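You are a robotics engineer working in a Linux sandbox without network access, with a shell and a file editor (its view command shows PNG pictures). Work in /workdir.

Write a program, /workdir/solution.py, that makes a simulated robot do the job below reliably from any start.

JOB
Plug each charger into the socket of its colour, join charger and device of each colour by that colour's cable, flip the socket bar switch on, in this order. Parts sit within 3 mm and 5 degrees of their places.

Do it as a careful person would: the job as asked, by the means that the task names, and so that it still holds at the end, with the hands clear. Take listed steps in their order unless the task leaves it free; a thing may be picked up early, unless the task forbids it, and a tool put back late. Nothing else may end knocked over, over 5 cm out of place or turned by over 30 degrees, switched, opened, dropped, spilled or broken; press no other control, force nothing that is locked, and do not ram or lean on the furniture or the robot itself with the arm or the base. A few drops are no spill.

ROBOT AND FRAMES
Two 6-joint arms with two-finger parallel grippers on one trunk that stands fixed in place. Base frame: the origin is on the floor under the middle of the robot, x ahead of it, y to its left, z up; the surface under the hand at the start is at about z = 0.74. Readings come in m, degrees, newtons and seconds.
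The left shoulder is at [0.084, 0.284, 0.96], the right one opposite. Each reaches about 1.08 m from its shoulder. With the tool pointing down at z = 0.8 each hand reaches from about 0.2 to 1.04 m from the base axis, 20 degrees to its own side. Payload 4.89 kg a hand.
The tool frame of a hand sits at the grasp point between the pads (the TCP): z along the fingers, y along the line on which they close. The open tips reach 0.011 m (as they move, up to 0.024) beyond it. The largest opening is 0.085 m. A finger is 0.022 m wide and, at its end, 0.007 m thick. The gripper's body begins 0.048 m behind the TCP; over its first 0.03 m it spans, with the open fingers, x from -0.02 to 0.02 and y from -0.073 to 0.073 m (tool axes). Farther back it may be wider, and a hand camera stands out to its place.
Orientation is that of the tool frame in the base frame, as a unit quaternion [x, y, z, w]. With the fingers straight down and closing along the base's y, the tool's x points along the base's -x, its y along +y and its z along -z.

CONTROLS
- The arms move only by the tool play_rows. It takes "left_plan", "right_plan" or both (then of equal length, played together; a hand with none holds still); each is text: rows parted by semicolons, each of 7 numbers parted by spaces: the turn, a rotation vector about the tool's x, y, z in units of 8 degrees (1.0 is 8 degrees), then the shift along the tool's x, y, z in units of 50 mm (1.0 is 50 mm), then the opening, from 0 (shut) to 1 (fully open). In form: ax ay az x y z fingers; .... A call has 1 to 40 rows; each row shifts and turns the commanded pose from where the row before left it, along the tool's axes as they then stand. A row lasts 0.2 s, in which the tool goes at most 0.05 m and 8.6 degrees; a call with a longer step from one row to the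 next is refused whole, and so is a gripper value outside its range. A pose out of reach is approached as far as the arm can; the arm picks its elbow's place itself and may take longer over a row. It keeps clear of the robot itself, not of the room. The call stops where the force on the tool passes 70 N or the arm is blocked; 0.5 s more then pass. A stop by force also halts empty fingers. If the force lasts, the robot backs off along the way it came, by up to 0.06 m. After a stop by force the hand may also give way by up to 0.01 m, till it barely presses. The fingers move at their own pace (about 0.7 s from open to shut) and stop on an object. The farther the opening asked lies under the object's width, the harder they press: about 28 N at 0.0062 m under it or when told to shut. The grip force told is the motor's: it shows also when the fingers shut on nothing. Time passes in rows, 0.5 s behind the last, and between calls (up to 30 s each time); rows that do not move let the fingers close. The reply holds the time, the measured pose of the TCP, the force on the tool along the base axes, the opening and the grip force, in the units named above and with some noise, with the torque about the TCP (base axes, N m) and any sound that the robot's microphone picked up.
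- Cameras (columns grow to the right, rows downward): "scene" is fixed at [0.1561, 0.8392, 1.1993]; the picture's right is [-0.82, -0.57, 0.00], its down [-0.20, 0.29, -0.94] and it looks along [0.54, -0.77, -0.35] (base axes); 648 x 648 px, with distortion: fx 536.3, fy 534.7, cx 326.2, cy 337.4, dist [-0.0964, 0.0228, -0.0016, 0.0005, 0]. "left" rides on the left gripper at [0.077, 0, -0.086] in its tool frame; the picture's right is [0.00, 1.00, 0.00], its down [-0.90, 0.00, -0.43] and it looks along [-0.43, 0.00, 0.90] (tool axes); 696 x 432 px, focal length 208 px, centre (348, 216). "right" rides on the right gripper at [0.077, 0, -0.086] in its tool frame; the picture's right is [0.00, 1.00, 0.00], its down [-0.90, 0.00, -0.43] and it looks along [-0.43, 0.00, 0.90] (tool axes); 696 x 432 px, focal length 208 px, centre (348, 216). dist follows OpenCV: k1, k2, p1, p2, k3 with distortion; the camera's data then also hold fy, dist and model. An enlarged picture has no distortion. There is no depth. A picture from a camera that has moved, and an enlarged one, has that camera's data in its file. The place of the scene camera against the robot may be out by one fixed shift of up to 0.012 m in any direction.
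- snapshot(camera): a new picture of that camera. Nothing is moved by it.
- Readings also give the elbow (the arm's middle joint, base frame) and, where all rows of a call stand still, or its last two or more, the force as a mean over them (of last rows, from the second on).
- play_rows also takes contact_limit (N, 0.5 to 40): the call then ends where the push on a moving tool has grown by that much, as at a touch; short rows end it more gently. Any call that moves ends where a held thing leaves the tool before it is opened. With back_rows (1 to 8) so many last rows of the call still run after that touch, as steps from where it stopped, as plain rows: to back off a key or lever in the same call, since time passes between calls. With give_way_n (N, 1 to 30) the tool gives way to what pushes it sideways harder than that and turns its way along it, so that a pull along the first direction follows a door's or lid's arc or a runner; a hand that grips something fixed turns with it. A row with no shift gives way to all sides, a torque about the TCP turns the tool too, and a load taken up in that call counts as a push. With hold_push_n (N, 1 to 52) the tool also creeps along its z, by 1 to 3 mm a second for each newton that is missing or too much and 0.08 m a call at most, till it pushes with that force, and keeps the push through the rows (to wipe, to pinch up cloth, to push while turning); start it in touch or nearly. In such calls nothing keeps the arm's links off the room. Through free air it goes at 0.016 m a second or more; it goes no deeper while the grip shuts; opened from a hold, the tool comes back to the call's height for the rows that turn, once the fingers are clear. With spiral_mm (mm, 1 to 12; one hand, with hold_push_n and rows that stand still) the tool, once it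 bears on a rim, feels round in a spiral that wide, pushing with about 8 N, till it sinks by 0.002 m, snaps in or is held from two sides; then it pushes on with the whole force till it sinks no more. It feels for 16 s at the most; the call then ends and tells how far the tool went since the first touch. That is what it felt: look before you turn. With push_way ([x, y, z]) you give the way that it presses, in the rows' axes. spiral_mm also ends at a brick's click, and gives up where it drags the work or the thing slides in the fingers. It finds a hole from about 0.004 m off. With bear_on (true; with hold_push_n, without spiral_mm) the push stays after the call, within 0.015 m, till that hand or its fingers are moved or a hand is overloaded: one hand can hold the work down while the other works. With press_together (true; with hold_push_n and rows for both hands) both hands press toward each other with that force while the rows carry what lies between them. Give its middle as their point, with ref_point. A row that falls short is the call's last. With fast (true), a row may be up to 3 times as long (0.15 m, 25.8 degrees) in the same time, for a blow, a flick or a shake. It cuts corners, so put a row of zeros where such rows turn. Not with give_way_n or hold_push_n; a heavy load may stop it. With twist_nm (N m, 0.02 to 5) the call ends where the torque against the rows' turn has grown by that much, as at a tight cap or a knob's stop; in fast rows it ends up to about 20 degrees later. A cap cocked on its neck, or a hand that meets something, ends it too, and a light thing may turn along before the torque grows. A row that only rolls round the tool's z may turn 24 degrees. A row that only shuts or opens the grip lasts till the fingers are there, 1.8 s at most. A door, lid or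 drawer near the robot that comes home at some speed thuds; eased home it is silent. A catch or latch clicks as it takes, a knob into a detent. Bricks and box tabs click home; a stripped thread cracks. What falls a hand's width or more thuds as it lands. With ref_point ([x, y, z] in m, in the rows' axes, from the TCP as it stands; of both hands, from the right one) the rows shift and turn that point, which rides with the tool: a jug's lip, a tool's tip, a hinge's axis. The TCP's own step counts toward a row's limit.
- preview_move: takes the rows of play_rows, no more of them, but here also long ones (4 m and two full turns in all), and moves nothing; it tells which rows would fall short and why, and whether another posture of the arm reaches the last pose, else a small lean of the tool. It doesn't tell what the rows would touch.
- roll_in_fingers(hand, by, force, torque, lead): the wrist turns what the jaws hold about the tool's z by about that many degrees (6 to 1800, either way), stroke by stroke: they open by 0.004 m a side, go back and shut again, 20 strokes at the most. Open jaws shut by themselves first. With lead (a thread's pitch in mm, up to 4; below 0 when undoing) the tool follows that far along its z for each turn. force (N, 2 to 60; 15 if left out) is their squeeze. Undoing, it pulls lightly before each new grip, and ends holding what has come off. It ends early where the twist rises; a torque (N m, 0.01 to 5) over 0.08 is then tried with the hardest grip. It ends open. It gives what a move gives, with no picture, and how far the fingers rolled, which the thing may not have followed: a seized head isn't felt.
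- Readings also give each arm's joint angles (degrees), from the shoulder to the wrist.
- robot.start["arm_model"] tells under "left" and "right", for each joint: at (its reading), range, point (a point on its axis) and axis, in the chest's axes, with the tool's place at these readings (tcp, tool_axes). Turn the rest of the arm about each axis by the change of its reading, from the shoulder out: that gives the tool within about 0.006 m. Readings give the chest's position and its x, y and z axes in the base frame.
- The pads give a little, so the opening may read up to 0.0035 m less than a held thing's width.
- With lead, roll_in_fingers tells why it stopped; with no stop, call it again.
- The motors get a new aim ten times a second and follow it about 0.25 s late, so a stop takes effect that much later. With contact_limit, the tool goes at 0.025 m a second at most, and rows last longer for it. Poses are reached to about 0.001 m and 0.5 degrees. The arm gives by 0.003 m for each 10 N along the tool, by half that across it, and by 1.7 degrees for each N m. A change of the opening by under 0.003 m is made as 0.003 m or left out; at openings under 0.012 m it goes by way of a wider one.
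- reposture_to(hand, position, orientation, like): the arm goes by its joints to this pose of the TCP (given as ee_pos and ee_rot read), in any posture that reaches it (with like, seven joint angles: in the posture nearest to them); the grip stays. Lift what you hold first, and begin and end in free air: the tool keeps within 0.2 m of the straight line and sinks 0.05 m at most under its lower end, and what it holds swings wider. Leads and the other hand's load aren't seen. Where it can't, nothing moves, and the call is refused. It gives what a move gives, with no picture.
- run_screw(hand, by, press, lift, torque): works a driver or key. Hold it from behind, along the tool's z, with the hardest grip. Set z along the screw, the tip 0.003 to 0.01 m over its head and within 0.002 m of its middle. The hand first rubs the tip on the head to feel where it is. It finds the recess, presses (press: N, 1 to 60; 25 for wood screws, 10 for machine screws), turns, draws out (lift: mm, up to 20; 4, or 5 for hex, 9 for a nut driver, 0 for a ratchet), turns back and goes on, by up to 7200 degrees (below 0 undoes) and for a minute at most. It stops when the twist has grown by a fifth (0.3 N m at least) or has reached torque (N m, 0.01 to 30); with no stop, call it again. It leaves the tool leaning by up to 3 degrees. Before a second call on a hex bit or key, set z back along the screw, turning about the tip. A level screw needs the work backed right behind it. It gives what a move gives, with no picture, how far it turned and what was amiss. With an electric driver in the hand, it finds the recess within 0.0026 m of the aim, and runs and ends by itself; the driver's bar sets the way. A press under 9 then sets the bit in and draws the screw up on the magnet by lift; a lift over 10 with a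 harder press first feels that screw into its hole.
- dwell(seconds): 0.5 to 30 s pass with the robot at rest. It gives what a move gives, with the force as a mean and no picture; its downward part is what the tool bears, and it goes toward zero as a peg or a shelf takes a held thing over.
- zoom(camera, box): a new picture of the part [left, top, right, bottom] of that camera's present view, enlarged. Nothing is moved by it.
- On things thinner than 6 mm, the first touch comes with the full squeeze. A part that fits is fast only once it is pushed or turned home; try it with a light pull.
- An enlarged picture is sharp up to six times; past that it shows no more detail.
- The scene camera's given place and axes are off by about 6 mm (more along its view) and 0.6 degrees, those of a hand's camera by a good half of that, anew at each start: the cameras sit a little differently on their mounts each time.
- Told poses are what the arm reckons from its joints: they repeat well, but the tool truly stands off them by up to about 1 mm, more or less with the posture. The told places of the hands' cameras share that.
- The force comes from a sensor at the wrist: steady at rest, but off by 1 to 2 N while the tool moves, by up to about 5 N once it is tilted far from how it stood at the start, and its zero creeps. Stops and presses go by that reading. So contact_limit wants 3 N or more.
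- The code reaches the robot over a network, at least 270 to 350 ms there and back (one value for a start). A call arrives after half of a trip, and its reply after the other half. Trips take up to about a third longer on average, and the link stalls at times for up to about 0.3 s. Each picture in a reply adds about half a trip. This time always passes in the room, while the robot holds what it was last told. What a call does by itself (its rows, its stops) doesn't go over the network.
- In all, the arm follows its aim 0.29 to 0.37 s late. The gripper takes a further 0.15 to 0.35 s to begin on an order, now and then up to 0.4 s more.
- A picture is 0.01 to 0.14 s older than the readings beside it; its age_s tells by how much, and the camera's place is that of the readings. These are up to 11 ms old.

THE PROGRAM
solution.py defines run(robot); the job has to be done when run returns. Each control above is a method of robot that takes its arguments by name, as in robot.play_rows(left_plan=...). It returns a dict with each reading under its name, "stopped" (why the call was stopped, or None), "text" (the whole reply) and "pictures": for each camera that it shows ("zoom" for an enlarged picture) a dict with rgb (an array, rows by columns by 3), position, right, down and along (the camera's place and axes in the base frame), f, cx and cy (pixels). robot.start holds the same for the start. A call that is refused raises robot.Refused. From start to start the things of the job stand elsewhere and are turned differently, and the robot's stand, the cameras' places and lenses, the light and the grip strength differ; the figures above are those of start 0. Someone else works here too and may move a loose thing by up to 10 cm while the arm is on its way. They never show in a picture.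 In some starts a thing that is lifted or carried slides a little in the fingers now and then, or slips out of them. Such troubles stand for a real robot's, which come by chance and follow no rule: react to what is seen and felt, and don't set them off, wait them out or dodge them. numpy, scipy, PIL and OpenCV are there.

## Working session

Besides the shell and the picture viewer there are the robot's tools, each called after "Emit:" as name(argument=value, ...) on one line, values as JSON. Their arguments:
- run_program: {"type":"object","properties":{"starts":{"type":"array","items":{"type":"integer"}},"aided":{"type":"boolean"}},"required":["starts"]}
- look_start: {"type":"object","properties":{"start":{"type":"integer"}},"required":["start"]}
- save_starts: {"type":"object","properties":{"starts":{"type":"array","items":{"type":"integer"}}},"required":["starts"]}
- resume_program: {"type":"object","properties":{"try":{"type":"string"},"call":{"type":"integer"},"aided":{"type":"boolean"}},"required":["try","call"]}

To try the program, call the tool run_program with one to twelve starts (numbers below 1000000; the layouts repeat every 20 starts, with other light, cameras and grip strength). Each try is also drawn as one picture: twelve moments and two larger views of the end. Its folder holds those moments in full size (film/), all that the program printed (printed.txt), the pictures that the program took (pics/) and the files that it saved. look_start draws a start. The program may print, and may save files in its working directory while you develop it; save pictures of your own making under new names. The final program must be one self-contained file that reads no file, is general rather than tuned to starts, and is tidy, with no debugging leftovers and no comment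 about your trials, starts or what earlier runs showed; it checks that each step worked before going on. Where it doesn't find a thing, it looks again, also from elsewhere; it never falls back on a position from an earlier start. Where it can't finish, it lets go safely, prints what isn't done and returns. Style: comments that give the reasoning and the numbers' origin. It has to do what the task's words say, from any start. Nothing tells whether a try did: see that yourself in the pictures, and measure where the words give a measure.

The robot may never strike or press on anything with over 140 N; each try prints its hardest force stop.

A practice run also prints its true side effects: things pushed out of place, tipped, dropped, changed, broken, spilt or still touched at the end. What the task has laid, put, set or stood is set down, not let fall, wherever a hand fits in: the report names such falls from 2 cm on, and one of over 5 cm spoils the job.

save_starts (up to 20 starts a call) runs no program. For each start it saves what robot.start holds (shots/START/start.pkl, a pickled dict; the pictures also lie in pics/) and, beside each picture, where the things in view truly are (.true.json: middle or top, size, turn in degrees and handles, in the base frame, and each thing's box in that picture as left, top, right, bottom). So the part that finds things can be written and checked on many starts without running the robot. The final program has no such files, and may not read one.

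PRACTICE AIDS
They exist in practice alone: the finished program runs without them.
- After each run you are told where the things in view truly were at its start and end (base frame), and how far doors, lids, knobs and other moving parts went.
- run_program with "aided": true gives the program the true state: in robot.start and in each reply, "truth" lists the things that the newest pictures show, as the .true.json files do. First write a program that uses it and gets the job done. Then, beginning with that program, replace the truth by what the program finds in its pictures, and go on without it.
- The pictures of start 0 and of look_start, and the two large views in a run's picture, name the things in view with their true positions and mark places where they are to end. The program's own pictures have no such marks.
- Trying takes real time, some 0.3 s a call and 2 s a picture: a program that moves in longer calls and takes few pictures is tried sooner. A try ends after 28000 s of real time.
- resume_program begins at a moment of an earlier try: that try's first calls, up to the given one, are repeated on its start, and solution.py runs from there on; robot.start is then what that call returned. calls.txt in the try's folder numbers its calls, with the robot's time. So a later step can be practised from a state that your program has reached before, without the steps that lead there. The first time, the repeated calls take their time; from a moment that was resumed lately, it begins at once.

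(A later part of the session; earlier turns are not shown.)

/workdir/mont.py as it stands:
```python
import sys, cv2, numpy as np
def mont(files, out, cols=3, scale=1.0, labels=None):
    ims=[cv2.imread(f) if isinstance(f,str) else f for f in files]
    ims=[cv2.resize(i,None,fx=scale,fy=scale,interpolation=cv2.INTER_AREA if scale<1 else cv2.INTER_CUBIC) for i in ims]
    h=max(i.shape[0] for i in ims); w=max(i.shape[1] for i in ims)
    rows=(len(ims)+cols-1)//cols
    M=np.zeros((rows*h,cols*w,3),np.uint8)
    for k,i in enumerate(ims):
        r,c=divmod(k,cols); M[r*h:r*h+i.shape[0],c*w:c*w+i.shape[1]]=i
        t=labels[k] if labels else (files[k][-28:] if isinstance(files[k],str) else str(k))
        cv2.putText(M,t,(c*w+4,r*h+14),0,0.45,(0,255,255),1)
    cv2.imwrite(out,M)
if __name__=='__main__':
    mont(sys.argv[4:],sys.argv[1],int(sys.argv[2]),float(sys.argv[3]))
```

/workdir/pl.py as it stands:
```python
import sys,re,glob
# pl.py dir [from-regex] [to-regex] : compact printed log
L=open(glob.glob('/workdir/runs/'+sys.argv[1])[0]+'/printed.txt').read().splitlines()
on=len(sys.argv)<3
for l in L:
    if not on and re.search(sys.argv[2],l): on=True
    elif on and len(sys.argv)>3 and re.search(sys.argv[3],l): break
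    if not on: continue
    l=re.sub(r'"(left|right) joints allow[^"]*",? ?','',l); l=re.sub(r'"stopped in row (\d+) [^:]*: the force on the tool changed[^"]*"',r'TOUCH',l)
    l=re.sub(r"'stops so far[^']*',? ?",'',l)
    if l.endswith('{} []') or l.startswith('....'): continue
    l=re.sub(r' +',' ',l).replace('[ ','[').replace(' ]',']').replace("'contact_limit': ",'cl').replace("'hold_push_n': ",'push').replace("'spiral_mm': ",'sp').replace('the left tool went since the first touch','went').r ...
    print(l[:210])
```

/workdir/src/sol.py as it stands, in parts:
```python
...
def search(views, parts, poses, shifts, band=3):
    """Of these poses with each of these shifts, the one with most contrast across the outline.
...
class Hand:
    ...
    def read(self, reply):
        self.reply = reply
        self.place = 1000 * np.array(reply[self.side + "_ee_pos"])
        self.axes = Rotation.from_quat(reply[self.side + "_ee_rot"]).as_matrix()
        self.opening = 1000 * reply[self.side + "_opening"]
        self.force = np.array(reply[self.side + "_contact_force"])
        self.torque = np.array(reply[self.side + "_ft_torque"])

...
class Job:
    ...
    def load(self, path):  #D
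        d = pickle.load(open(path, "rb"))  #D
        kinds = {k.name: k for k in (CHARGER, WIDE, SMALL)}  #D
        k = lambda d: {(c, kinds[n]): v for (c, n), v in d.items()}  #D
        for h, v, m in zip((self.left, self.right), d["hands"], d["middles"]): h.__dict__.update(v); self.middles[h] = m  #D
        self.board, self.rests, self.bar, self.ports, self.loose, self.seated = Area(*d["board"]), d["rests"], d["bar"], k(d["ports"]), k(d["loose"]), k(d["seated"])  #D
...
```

View /workdir/v/a.png

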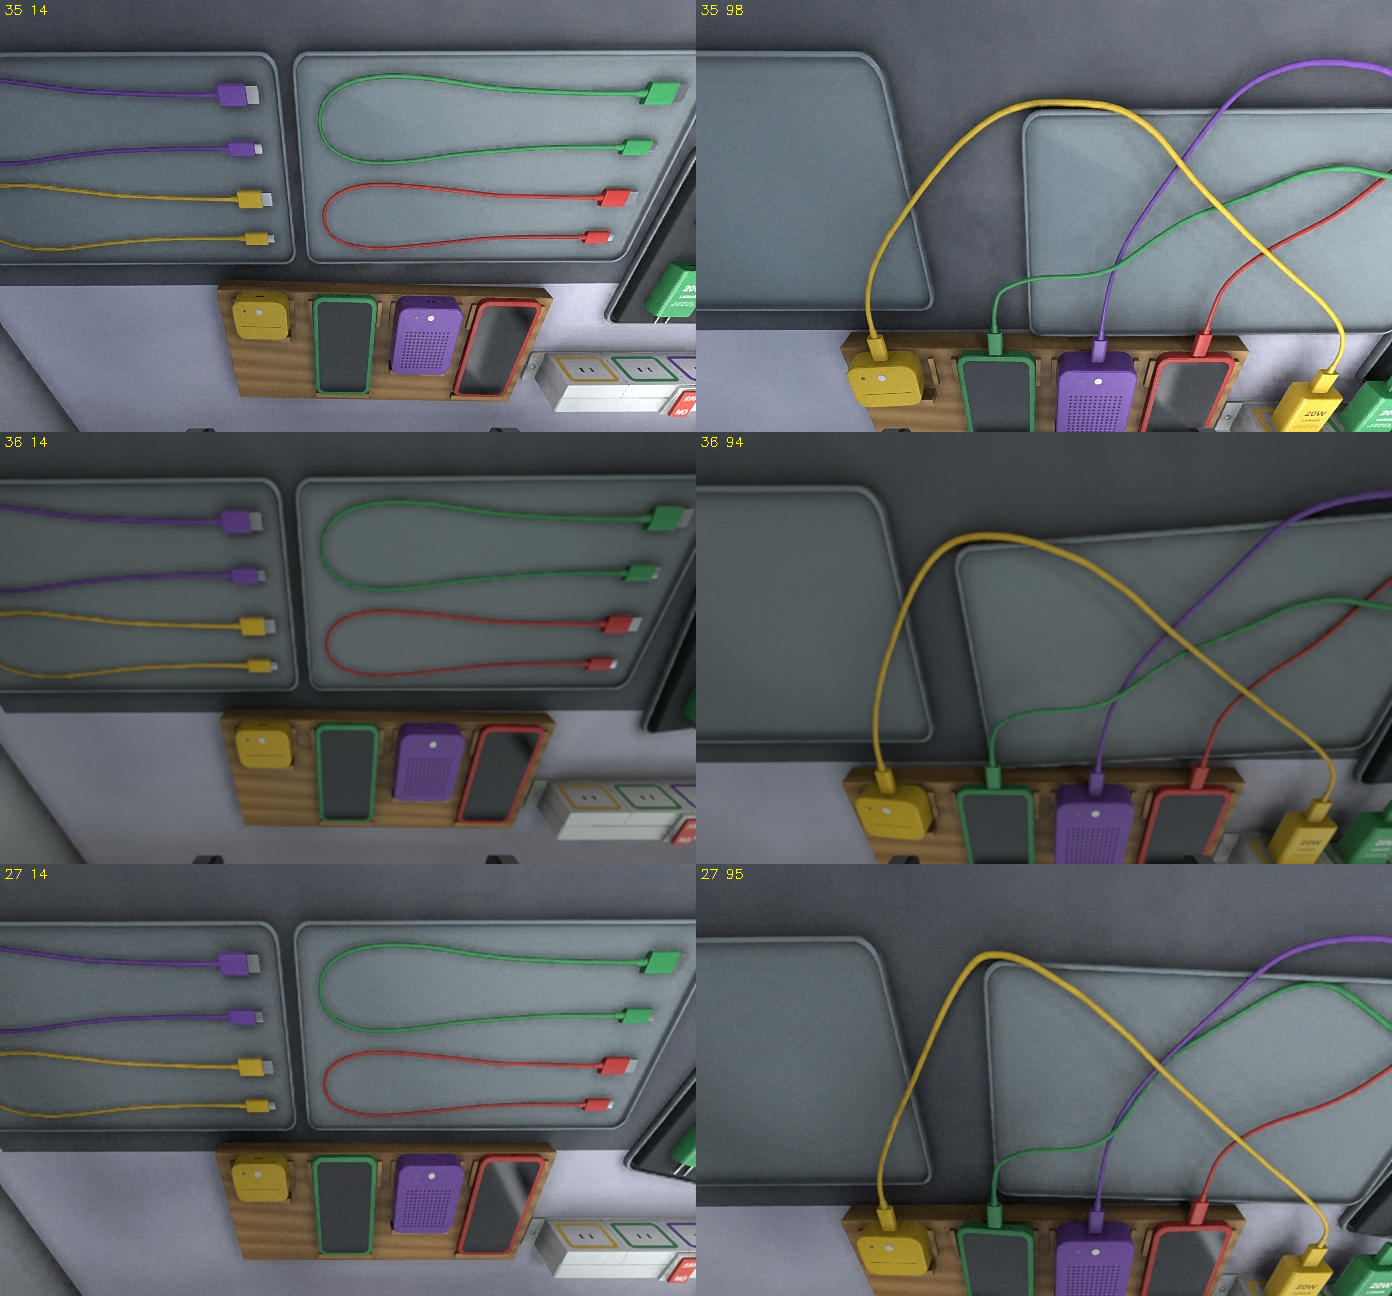

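```bash
cd /workdir && cat > tmp/st3.py <<'E'
import re,glob,sys,numpy as np
for kind in sys.argv[2:]:
  print('####',kind)
  for d in sorted(glob.glob('/workdir/runs/'+sys.argv[1])):
    txt=open(d+'/printed.txt').read(); out=[]
    for blk in txt.split('===== ')[1:]:
        h=blk.split('\n')[0]
        if kind not in h: continue
        s=h[0]+':'; L=blk.split('\n')
        for i,l in enumerate(L):
            m=re.match(r'\s+tip (\w) \[([^\]]*)\] (\S+) (\w+)',l)
            if not m: continue
            v=np.array(m[2].split(),float)
            if m[1]=='t': s+=' t%.1f'%v[0]; z0=v
            elif m[1]=='l': s+=' l%.1f'%v[0]
            elif m[1]=='s': s+=' %s%.1f(%.1f,%.1f)'%('S' if 'sank' in L[i-1] else 's',v[0],v[1],v[2])
            else: s+=' p%.1f%s'%(v[0],'!' if m[4]=='True' else '')
        out.append(s)
    print(d[-2:],' | '.join(out))
E
python3 tmp/st3.py '023_*' small wide charger
```

```text
#### small
22 r: t1.9 l2.1 s4.6(-0.5,-0.7) p10.9! | p: t3.0 l3.7 p9.5! | g: t1.6 l1.6 s4.4(0.1,-0.6) p10.0! | y: t1.6 l1.7 s4.7(0.3,0.2) p8.6!
23 r: t1.0 l1.4 s4.1(-0.0,-0.1) p7.8! | p: t-2.1 t1.3 l1.4 S4.0(0.6,-1.4) p8.2! | g: t1.2 l2.1 s4.0(-0.1,-0.0) p9.3! | y: | y: t0.4 l1.4 s3.3(-0.6,-0.2) p9.9!
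26 r: t-0.9 l1.4 s4.1(0.7,-0.0) p6.3 p11.3! | p: t0.6 l0.5 s3.3(-0.8,0.5) p7.2! | g: t0.7 l1.8 s3.7(0.3,0.2) p9.6! | y: t0.5 l1.0 S1.8(-2.1,2.1) t-1.8 t1.7 l1.7 s4.2(0.9,-1.3) p10.7!
27 r: t1.8 l2.7 s4.5(-0.9,-0.6) p9.1! | p: t1.8 l2.7 s4.8(0.9,-0.4) p9.7! | g: t-1.7 t1.4 l2.4 s6.0(-0.8,4.2) p11.8! | y: t-0.8 l1.1 s4.2(0.4,0.4) p9.8!
28 r: t0.3 l1.9 s4.1(0.5,-0.2) p9.5! | p: t1.0 l1.5 s4.1(-0.2,0.0) p9.0! | g: t-0.9 l1.8 s4.0(-0.5,0.2) p9.1! | y: t-0.3 l0.3 s3.2(0.7,0.7) p9.0!
30 r: t1.2 l1.2 s4.0(0.3,-0.5) p8.8! | p: t0.5 l0.8 s3.7(-0.7,0.6) p7.7! | g: t-0.9 l0.8 s3.5(-1.1,0.6) p11.3! | y: | y: t-0.7 l1.0 s3.2(0.9,0.6) p8.2!
31 r: t-1.3 l0.4 s4.0(0.2,1.9) p5.5 p13.0! | p: t2.8 l2.7 s5.7(-0.8,-0.2) p9.3! | g: t1.2 l2.5 s4.5(0.1,0.2) p10.6! | y: t0.5 l1.3 s4.5(-0.7,-0.1) p9.8!
33 r: t-0.5 l2.7 s4.8(-0.4,-0.2) p10.3! | p: t1.5 l2.7 s4.8(0.5,0.0) p9.8! | g: t0.9 l2.0 s4.0(-0.5,0.4) p9.8! | y: | y: | y: | y: | y: | y: | y:
34 r: t1.6 l2.3 s4.7(0.3,4.0) p10.4! | p: t2.1 l2.2 s5.0(1.0,-0.3) p9.4! | g: t1.4 l1.6 s4.4(-0.7,-0.5) p10.1! | y: t1.4 l1.5 s5.9(-2.4,0.1) p10.7!
35 r: t-0.6 l0.3 s3.7(-0.3,0.5) p8.7! | p: t0.8 l1.4 s3.4(-0.1,0.2) p7.2! | g: t-1.9 t1.8 l1.8 S5.4(-1.2,-0.8) p12.8! | y: t-1.7 t0.3 l1.5 s3.3(-8.1,6.1) p9.7!
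36 r: t1.0 l1.4 s4.1(0.8,0.7) p11.6! | p: t-1.3 l1.3 s3.4(-0.3,1.1) p8.6! | g: t-0.4 l0.7 s3.1(-0.2,0.9) p8.8! | y: t-1.9 t1.0 l1.1 s6.0(-1.9,7.7) p11.0!
38 r: t-1.1 l1.0 s3.6(-0.8,0.2) p8.8! | p: t0.4 l1.3 s3.8(-0.4,1.0) p8.8! | g: t2.0 l2.6 s5.4(-0.3,0.5) p10.2! | y: t1.8 l2.2 s6.1(-0.6,-0.7) p11.7!
#### wide
22 g: t2.8 l4.7 p10.8! | r: t-0.9 l2.5 s4.9(-0.5,-0.5) p9.3! | p: t0.3 l3.5 p10.2! | y: t2.1 l3.7 p10.0!
23 g: t-1.0 l-1.0 s-1.1(0.4,-0.9) t0.5 l0.5 s4.8(-0.6,-3.5) p10.6! | r: t2.1 l3.4 p9.6! | p: t0.1 l2.8 s5.4(-0.2,-0.1) p9.8! | y: t2.5 l3.5 p9.9!
26 g: t-0.4 l2.9 s4.8(-0.0,0.2) p8.9! p10.6! | r: t3.8 l3.7 p3.7 p4.4 t4.5 l4.4 p4.4 p4.5 t3.5 l4.2 p4.0 p4.2 t3.6 l4.4 p4.3 p4.5 | r: t4.3 l4.9 p4.8 p4.9 t3.4 l3.4 p3.3 t3.6 l3.6 p3.5 p3.6 t3.3 l3.3 | p: t1.9 l3.3 t-2.0 t2.1 l3.4 p10.1! | y: t0.4 l0.4 s5.9(-0.3,-1.1) p10.4! | r: | r: t-0.3 l-0.3 s4.7(-0.2,0.4) p9.7!
27 g: t0.2 l0.3 s5.7(-0.6,-0.9) p10.5! | r: t-0.4 l-0.3 s5.2(-0.2,-0.1) p9.7! | p: | p: t0.1 l3.5 p9.8! | y: t1.9 l3.0 s5.7(0.5,0.4) p10.1!
28 g: t0.8 l3.1 t-1.4 l-1.3 s-0.6(0.2,-0.3) t1.8 l2.0 s2.1(-0.3,-0.7) t-1.7 l-1.7 s-2.1(0.3,0.3) | g: | r: t-0.6 l-0.6 s-0.7(0.1,-1.2) t2.5 l3.9 p10.3! | p: t2.3 l4.0 p11.1! | y: t-1.6 t0.5 l3.1 t-0.1 l2.3 s5.0(-0.6,0.2) p10.3! | g: | g: | g: | g: | g:
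30 g: t2.0 l3.3 t-1.6 t0.8 l0.8 s6.5(-0.7,-0.5) p10.9! | r: t0.9 l3.5 p9.3! | p: t2.5 l4.2 p9.9! | y: t0.3 l0.3 s5.6(-0.0,-1.0) p10.2!
31 g: t0.0 l2.2 s5.4(0.4,0.0) p10.4! | r: t-1.7 t1.8 l3.8 p10.7! | p: t0.8 l0.8 s6.6(-0.7,-0.7) p12.3! | y: t0.7 l0.6 s6.3(-0.1,-0.8) p11.9!
33 g: t-0.7 l-0.7 s-0.5(0.0,-1.2) t0.9 l4.5 p12.1! | r: t-0.3 l-0.3 s5.3(0.9,0.1) p10.6! | p: t1.6 l3.3 p10.1! | y: | y: | y: | y: | y: | y:
34 g: t2.2 l3.6 p9.9! | r: t2.5 l4.0 p10.0! | p: t2.7 l4.4 p10.6! | y: t-0.6 l-0.6 s4.7(-0.1,0.3) p9.2!
35 g: t-0.4 l-0.3 s-0.1(0.2,-1.0) t-1.1 l-1.1 S3.7(1.1,1.9) p9.4! | r: t0.4 l0.3 s5.9(-0.5,-0.4) p10.8! | p: t0.5 l0.5 s5.5(0.4,-1.1) p10.4! | y: t-1.0 l-1.0 s-0.7(1.2,0.2) t-0.6 l1.2 s3.8(0.7,3.5) p9.4!
36 g: t-0.7 l-0.6 s4.5(-1.0,-0.1) p10.2! | r: t2.1 l3.8 p10.6! | p: t-0.5 l-0.5 s5.2(-0.7,0.7) p10.8! | y: t2.1 l3.8 p11.0!
38 g: t-0.2 l-0.0 s5.5(0.3,-3.6) p9.8! | r: t2.0 l2.0 s2.1(0.5,-1.4) t3.2 l3.2 t3.2 l3.2 t3.5 l3.5 p3.5 p3.9 | r: t4.0 l5.2 p5.3 p5.2 t4.0 l4.1 p4.3 p4.3 t4.0 l3.9 p3.9 p3.8 t3.7 l3.6 p3.6 p3.9 | p: t2.4 l3.6 p10.0! | y: t3.6 l3.6 p3.6 p3.7 t3.6 l3.6 p3.6 p3.4 t3.5 l3.7 p3.5 p3.4 t3.8 l3.7 p3.6 p3.6 | y: | r: t2.7 l4.5 p10.6! | y: | y: | y: | y: | y:
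#### charger
22 g: t0.5 l1.8 S8.4(0.2,0.4) p16.6! | r: t1.0 l1.1 S10.6(-0.4,0.4) p16.3! | p: t3.8 l6.0 p16.9! | y: t0.5 l0.6 S10.8(0.3,1.0) p16.5!
23 g: t1.4 l2.4 S11.3(0.0,0.5) p17.5! | r: t0.1 l0.1 S10.2(0.1,1.5) p16.2! | p: t0.6 l0.9 S8.3(0.2,0.9) p16.2! | y: | y: t-0.1 l-0.1 S10.5(-0.2,1.5) p15.9!
26 r: t0.1 l0.1 S10.7(0.9,0.8) p16.3! | g: t0.2 l0.3 S10.6(-0.1,1.7) p16.5! | y: t-0.2 l-0.2 S10.4(0.6,1.7) p15.9! | p: t0.6 l0.7 S10.9(0.5,0.4) p16.7!
27 r: t-0.4 l-0.3 S8.5(0.1,2.1) p16.2! | g: t0.0 l0.0 S9.4(-0.0,1.6) p16.9! | y: t-0.1 l-0.1 S10.5(-0.5,1.6) p16.6! | p: t1.5 l1.5 S10.9(-0.4,0.6) p16.8!
28 r: | r: | g: t-0.2 l-0.1 S8.7(0.7,-0.5) p16.5! | y: t-0.6 l-0.4 S8.9(1.2,0.6) p15.8! | p: t-1.2 l-1.2 S9.1(1.4,2.2) p16.1! | r: | r: t0.8 l1.1 S10.6(0.8,0.2) p17.7!
30 r: t0.9 l1.0 S11.0(0.3,0.7) p17.0! | g: t0.2 l0.2 S8.3(0.4,2.0) p16.4! | y: t0.6 l1.6 S10.6(0.4,0.4) p17.1! | p: t0.7 l4.5 t-0.1 l-0.0 S10.1(0.0,1.3) p15.9!
31 r: t4.0 l6.2 p17.0! | g: t1.1 l1.1 S8.5(0.5,0.6) p17.1! | y: t-0.2 l-0.2 S10.5(0.0,1.4) p16.7! | p: t0.9 l1.2 S10.6(0.5,0.2) p16.9!
33 g: t0.9 l1.5 S10.7(-0.4,0.5) p17.4! | r: t1.0 l1.6 S11.1(-1.0,0.1) p17.6! | p: t3.7 l6.7 p17.4! | y: t-0.1 l-0.0 S10.5(-0.5,2.3) p16.9!
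34 r: t0.3 l0.6 S7.9(0.6,0.5) p16.5! | g: t-0.3 l-0.4 S10.5(0.6,1.8) p15.9! | y: t-0.5 l-0.6 S10.0(0.4,0.8) p15.7! | p: t-0.3 l0.2 S10.0(0.4,0.9) p15.9!
35 r: t-0.0 l0.0 S7.7(0.2,0.4) p16.6! | g: t-1.2 l-1.2 S9.7(0.1,0.6) p16.0! | y: t-0.1 l0.0 S10.1(0.3,-0.1) p16.0! | p: t1.1 l1.2 S10.4(-0.2,0.0) p16.8!
36 g: t2.4 l2.5 S11.1(0.6,0.3) p18.0! | r: t1.1 l1.2 S11.2(0.4,0.2) p17.7! | p: t0.1 l0.0 S11.0(0.3,-0.7) p14.0 p20.7 t3.2 l6.4 p17.4! | y: t-0.2 l-0.3 S10.5(0.1,1.9) p16.4!
38 r: t0.1 l0.2 S10.3(0.3,2.0) p15.9! | g: t-0.3 l-0.2 S10.1(0.2,1.8) p15.0! | y: t-1.2 l-1.2 S9.1(0.4,2.8) p15.1! | p: t-0.2 l1.0 S10.1(0.5,0.8) p15.7!
```

```bash
cd /workdir && python3 pl.py 023_start26 '===== red wide' '===== purple wide' | grep -v "^loose\|missed\|believed" | cut -c1-130 | head -32; python3 pl.py 023_start38 '===== yellow wide' '===== yellow wide plug 1' | grep -v "^loose\|missed\|believed" | cut -c1-130 | head -24
```

```text
===== red wide plug 0 left t 604.4
 fit 70 port [758.3 412.9 782.5 0 0. 1.4] 1.00
 fit 72 lying [613.7 142.7 749.2 90.3 1.5 -0.1] 0.78
 fit 72 slanted [613.7 142.7 749.2 90.3 1.5 -0.1] 0.78
 l t 622.2 [614.4 139. 767.4] [90.3 -0.1 -0.1] F [-1.2 0.5 5.4] o 25.1 {cl5} []
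 floor at -1.3185045079655993
 closed 16.1 [614.3 138.9 768.5] [90.3 -0.2 -0.1]
 carry [614.3 142.7 701.5 412.9] 790.5
 fit 73 held [701.1 412.8 790.4 0.7 1.3 -0.] 0.74
 held [-0.7 -0.1 0 0.5 1.2 0.] 0.74
 fit 74 held [727.6 413.1 782.5 0.4 -1. -0.1] 0.62
 fit 74 held [732. 413.1 776.8 -0.8 2.3 -0.1] 0.74
 held [5. 0.2 -5.7 -0.9 2.2 0.] 0.74
 fit 74 slot [758.4 412.9 782.5 0 0. 0.] 0.94
 l t 638.4 [733.7 413. 808.5] [0.5 -3.6 0.] F [-1.5 0.7 0.3] o 16.1 {cl4} []
 tip t [3.8 0.3 0.7] 1 False [-0. 0 0.1]
 l t 640.4 [733.8 412.4 807.9] [0.3 -4. -0.1] F [-10.1 -1.1 2.] o 16.1 {push9} []
 tip l [3.7 -0.4 -0.1] 10 False [-0.1 -0.4 -0.]
 l t 643.6 [734.2 412.7 807.9] [0.2 -4.9 -0.1] F [-28.1 -0.1 6.] o 16.1 {push28} []
 tip p [3.7 -0.2 -0.5] 28 False [-0.2 -1.4 -0.]
 l t 646.2 [735.1 412.3 807.8] [0.3 -5.4 -0.1] F [-35.8 1.5 6.7] o 16.1 {push36.4} []
 tip p [4.4 -0.5 -0.9] 36 False [-0.1 -1.8 -0.]
 fit 75 held [731.1 413.8 782. -0.3 5.2 0.3] 0.71
 held [0.1 -0.1 0 -0.3 3.2 0.] 0.71
 fit 75 slot [758.4 412.6 782.5 0 0. 0.] 0.90
 l t 654.8 [735.8 412.7 807.9] [0.8 -7. -0.2] F [-0.3 0.2 0.2] o 16.1 {cl4} []
 tip t [4.5 0.2 -0.3] 0 False [0. -0.2 -0.2]
 l t 656.8 [735.9 412.8 808.] [0.7 -7.3 -0.3] F [-7. 0 1.5] o 16.1 {push9} []
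 tip l [4.4 0.2 -0.4] 7 False [-0.1 -0.5 -0.3]
 l t 660.0 [736.4 412.6 808.4] [0.4 -8.5 -0.2] F [-29.6 1.6 6.1] o 16.1 {push28} []
 tip p [4.4 -0.1 -0.5] 30 False [-0.3 -1.7 -0.2]
 l t 662.6 [736.5 412.6 808.3] [0.7 -8.6 -0.1] F [-36.5 1.5 7.1] o 16.1 {push36.4} []
===== yellow wide plug 0 left t 956.9
 fit 105 port [858.5 134.7 783.2 0.1 0 -0.3] 0.61
 fit 108 lying [718.1 -268.3 748.8 77.7 1.7 -0.9] 0.94
 r t 988.5 [717.4 -271.1 767.9] [77.4 0.2 0.] F [0. 0.4 1.] o 24.9 {cl5} [TOUCH]
 floor at -0.41512463161518554
 closed 15.9 [717.6 -271.2 768.6] [77.9 -0.5 0.1]
 carry [718.2 -268.3 650. -189.] 790.5
 r t 997.5 [648.6 -191.7 769.3] [57.6 -0.4 0.1] F [-0.3 -0.6 2.1] o 15.9 {cl5} [TOUCH]
 fit 110 lying [637.2 -183.7 751.2 78.8 -4.2 -0.8] 0.85
 l t 1016.4 [636.3 -186.9 768.3] [78.7 0.2 0.] F [0.4 1. 2.1] o 24.9 {cl5} []
 floor at -2.3853094579538947
 closed 15.9 [636.3 -186.8 770.8] [78.7 0.2 0.]
 carry [636.9 -183.6 636.9 134.6 801.8 134.6] 790.5
 fit 111 held [800.2 135.3 789.9 1.8 -0.4 0.2] 0.52
 fit 111 held [804.5 135.3 785. 0.5 2.8 0.2] 0.65
 held [3.7 0.3 -4.9 0.1 3. 0.] 0.65
 fit 112 held [827.7 134.5 782.6 0.2 1.3 -0.1] 0.53
 fit 112 held [827.7 134.5 782.6 0.2 1.3 -0.1] 0.53
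 held [0.2 -0.1 0 -0.2 1.3 0.] 0.53
 fit 112 slot [858.4 134.8 783.2 0.1 0 0.] 0.88
 l t 1034.8 [833.5 134.7 807.1] [0.1 0.1 -0.2] F [-0.2 0.5 -0.1] o 15.9 {cl4} []
 tip t [3.6 0 -0.8] 0 False [0.2 0 -0.2]
 l t 1036.7 [833.7 134.7 807.3] [-0. -0.5 -0.2] F [-9.6 0.3 1.3] o 15.9 {push9} []
 tip l [3.6 0 -0.9] 10 False [0.1 -0.5 -0.2]
```

```bash
cd /workdir && python3 - <<'E'
import pickle,cv2,numpy as np
from mont import mont
ims=[];names=[]
for s,t0 in ((28,1000),(38,1250),(33,700)):
    L=pickle.load(open(f'/workdir/runs/023_start{s}/log.pkl','rb'))
    ks=[i for i,l in enumerate(L) if l['t']>t0+300 and l['tag']=='lying'][:1]; k=ks[0]
    for k in (k,k+1,k+2): ims.append(L[k]['pic']['rgb'][...,::-1].copy()); names.append(f"{s} {k} {L[k]['tag']} {L[k]['t']}")
mont(ims,'v/a.png',3,0.8,names)
E
python3 pl.py 023_start33 '===== green small' '===== yellow small plug 1' | grep  "^loose\|=====\|trouble\|floor\|carry\|closed\|else\|not there" | cut -c1-230 | head -40
```

```text
===== green small plug 0 right t 429.6
 floor at 2.223216299109481
 closed 12.200000000000001 [618.1 89.2 768.3] [89.8 -0.2 -0.]
 carry [618.1 91.9 704.3 -172.] 790.05
===== green wide plug 0 left t 510.1
 floor at 1.2302179194746259
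 closed 16.0 [579.4 88.4 768.7] [89.6 0.1 0.2]
 carry [579.3 92.1 751.2 209.4] 790.5
===== red wide plug 0 left t 583.6
 floor at 2.0937138339621697
 closed 16.0 [663.4 88.4 768.8] [89.8 0.1 -0.1]
 carry [663.4 92.1 751.4 361.] 790.5
===== purple wide plug 0 left t 641.7
 floor at 3.8936952580163506
 floor at 1.9936952580163734 aside [10.5 -3.4 0.]
 closed 16.0 [595.1 -278.4 768.9] [71.8 -0.1 -0.1]
 carry [596.1 -275.5 751.6 285.5] 790.5
===== yellow small plug 0 right t 694.2
 elsewhere yellow small plug [696.2 -286.9 747.7 -180.1 0 0.]
loose yw[711 -285 748 -6] ys[696 -286 748 -177]
 trouble: the yellow small plug lies out of reach
```

View /workdir/v/a.png

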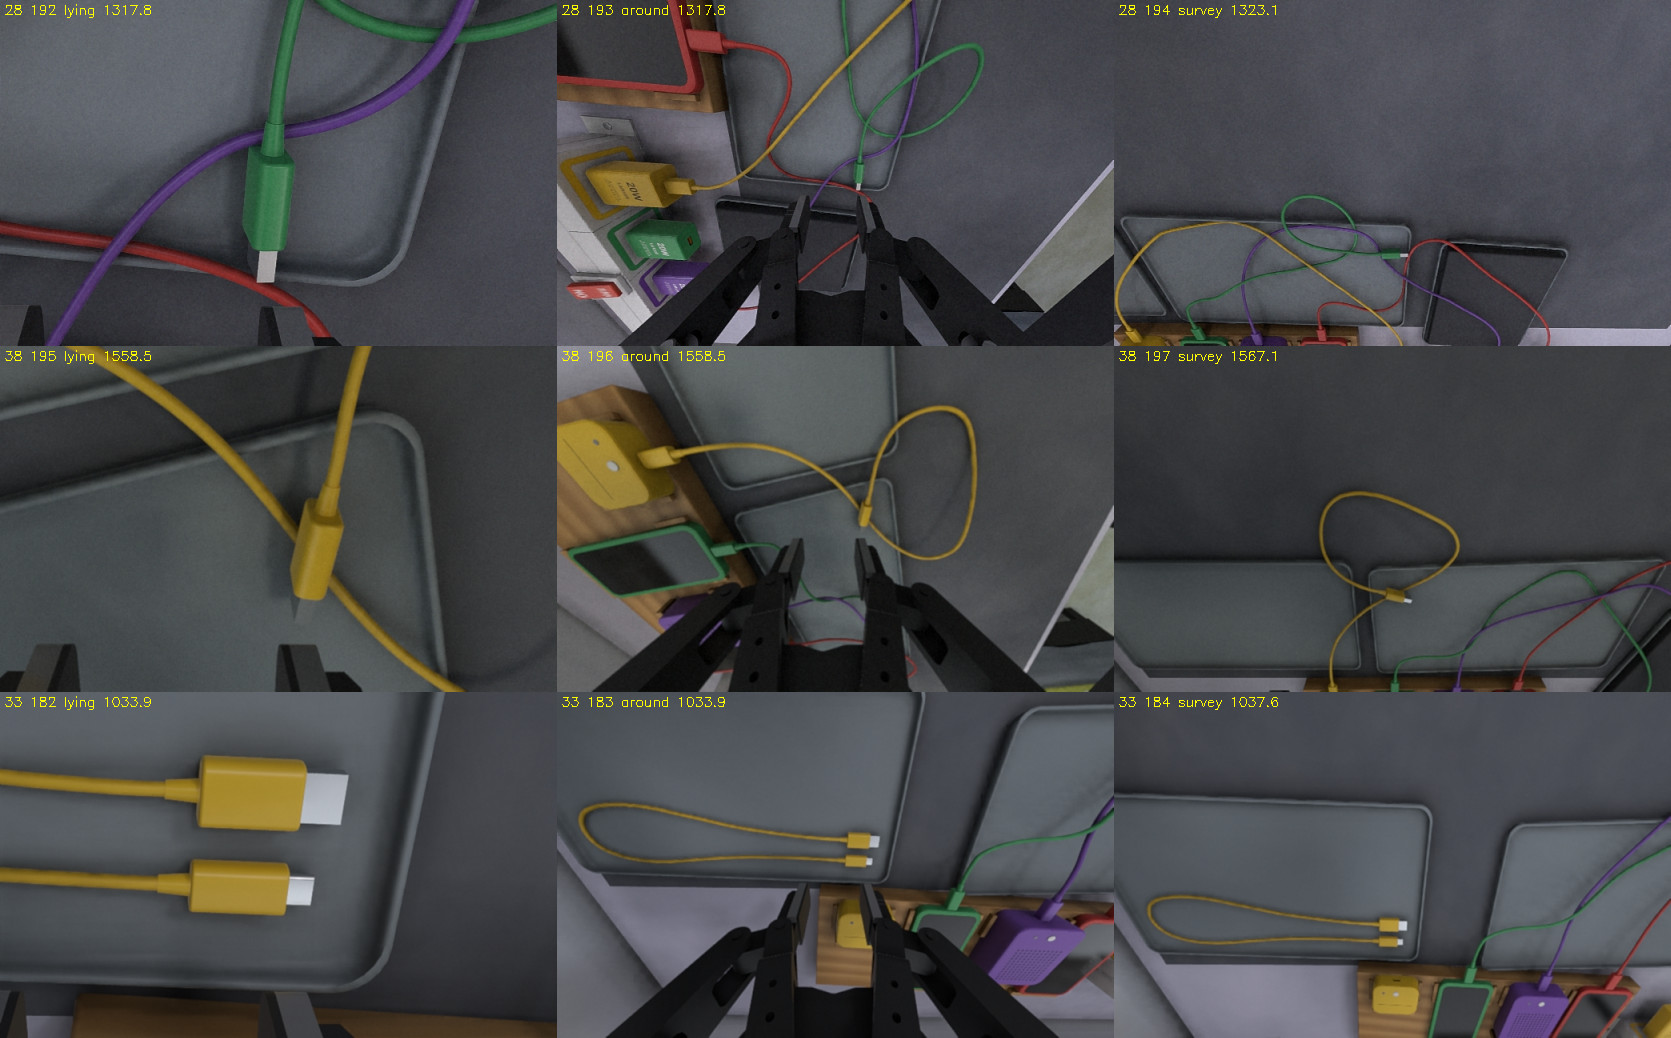

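```bash
cd /workdir && python3 - <<'E'
import re,glob,numpy as np,cv2
from mont import mont
R=[];P=[]
for d in sorted(glob.glob('runs/023_*')):
    for blk in open(d+'/printed.txt').read().split('===== ')[1:]:
        h=blk.split('\n')[0]
        if 'plug' not in h: continue
        seen=set()
        for m in re.finditer(r'fit (\d+) (held|port) \[.*\] (\S+)',blk):
            if (m[1],m[2]) in seen: continue
            seen.add((m[1],m[2])); (R if m[2]=='held' else P).append((float(m[3]),d,int(m[1]),h[:14]))
R.sort();P.sort(); print(np.percentile([r[0] for r in R],[0,5,25,50,75]),len(R)); print([(r[0],r[1][-2:],r[2],r[3]) for r in R[:8]])
ims=[cv2.imread('%s/fit_%03d_held.jpg'%r[1:3]) for r in R[:30:5]]
pp=[P[0],P[8],P[14]]
mont(ims+[cv2.resize(cv2.imread('%s/fit_%03d_port.jpg'%r[1:3])[108:324,174:522],None,fx=2,fy=2) for r in pp],'v/a.png',3,.8,[str((r[0],r[1][-2:],r[2])) for r in R[:30:5]+pp])
E
```

```text
[0.21   0.6065 0.72   0.765  0.81  ] 234
[(0.21, '26', 116, 'red wide plug '), (0.52, '38', 111, 'yellow wide pl'), (0.53, '38', 112, 'yellow wide pl'), (0.53, '38', 113, 'yellow wide pl'), (0.53, '38', 115, 'yellow wide pl'), (0.54, '38', 75, 'red wide plug '), (0.56, '26', 122, 'red wide plug '), (0.57, '26', 68, 'green wide plu')]
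```

View /workdir/v/a.png

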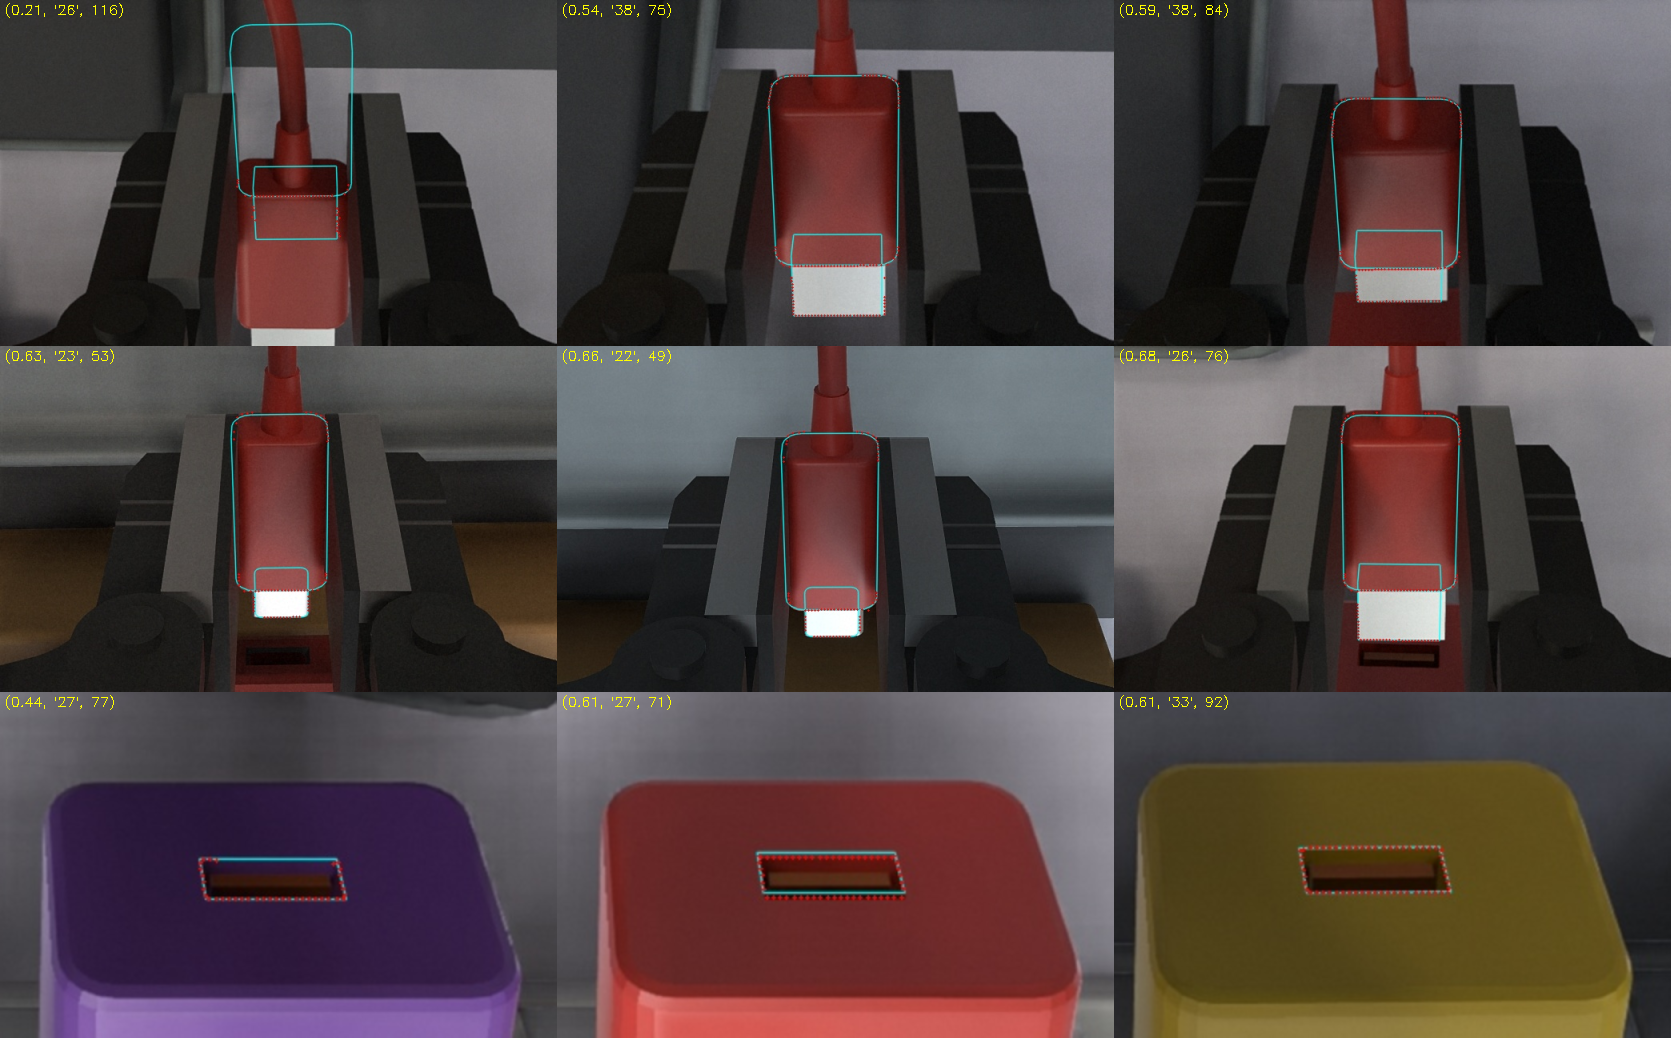

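```bash
cd /workdir && cp src/sol.py src/sol_023.py && python3 - <<'E'
import re,glob,numpy as np
D=[];S=[]
for d in sorted(glob.glob('runs/023_*')):
    t=open(d+'/printed.txt').read()
    so=[np.array(m.split(),float) for m in re.findall(r'port \[([^\]]*)\]',t.split('===== ')[0])][-4:]
    for blk in t.split('===== ')[1:]:
        if 'wide plug 0' in blk.split('\n')[0]:
            p=np.array(re.search(r'port \[([^\]]*)\]',blk)[1].split(),float); s=min(so,key=lambda s:abs(s[1]-p[1])); D.append(p[:3]-s[:3]); S.append(s[2])
D=np.array(D); print(np.median(D,0),D.std(0),np.mean(S),np.std(S)); print(np.sort(D[:,2]).round(1))
E
```

```text
[-55.75   0.2   -0.4 ] [0.40215889 0.29639032 0.90573021] 781.1625 1.1659447170999715
[-3.9 -2.1 -1.5 -1.5 -1.4 -1.1 -1.  -1.  -1.  -0.9 -0.8 -0.8 -0.7 -0.7
 -0.7 -0.6 -0.6 -0.5 -0.5 -0.5 -0.5 -0.5 -0.4 -0.4 -0.4 -0.4 -0.4 -0.3
 -0.3 -0.3 -0.2 -0.1 -0.1  0.   0.   0.   0.1  0.1  0.3  0.3  0.3  0.4
  0.4  0.5  0.6  0.8  0.8  2.7]
```

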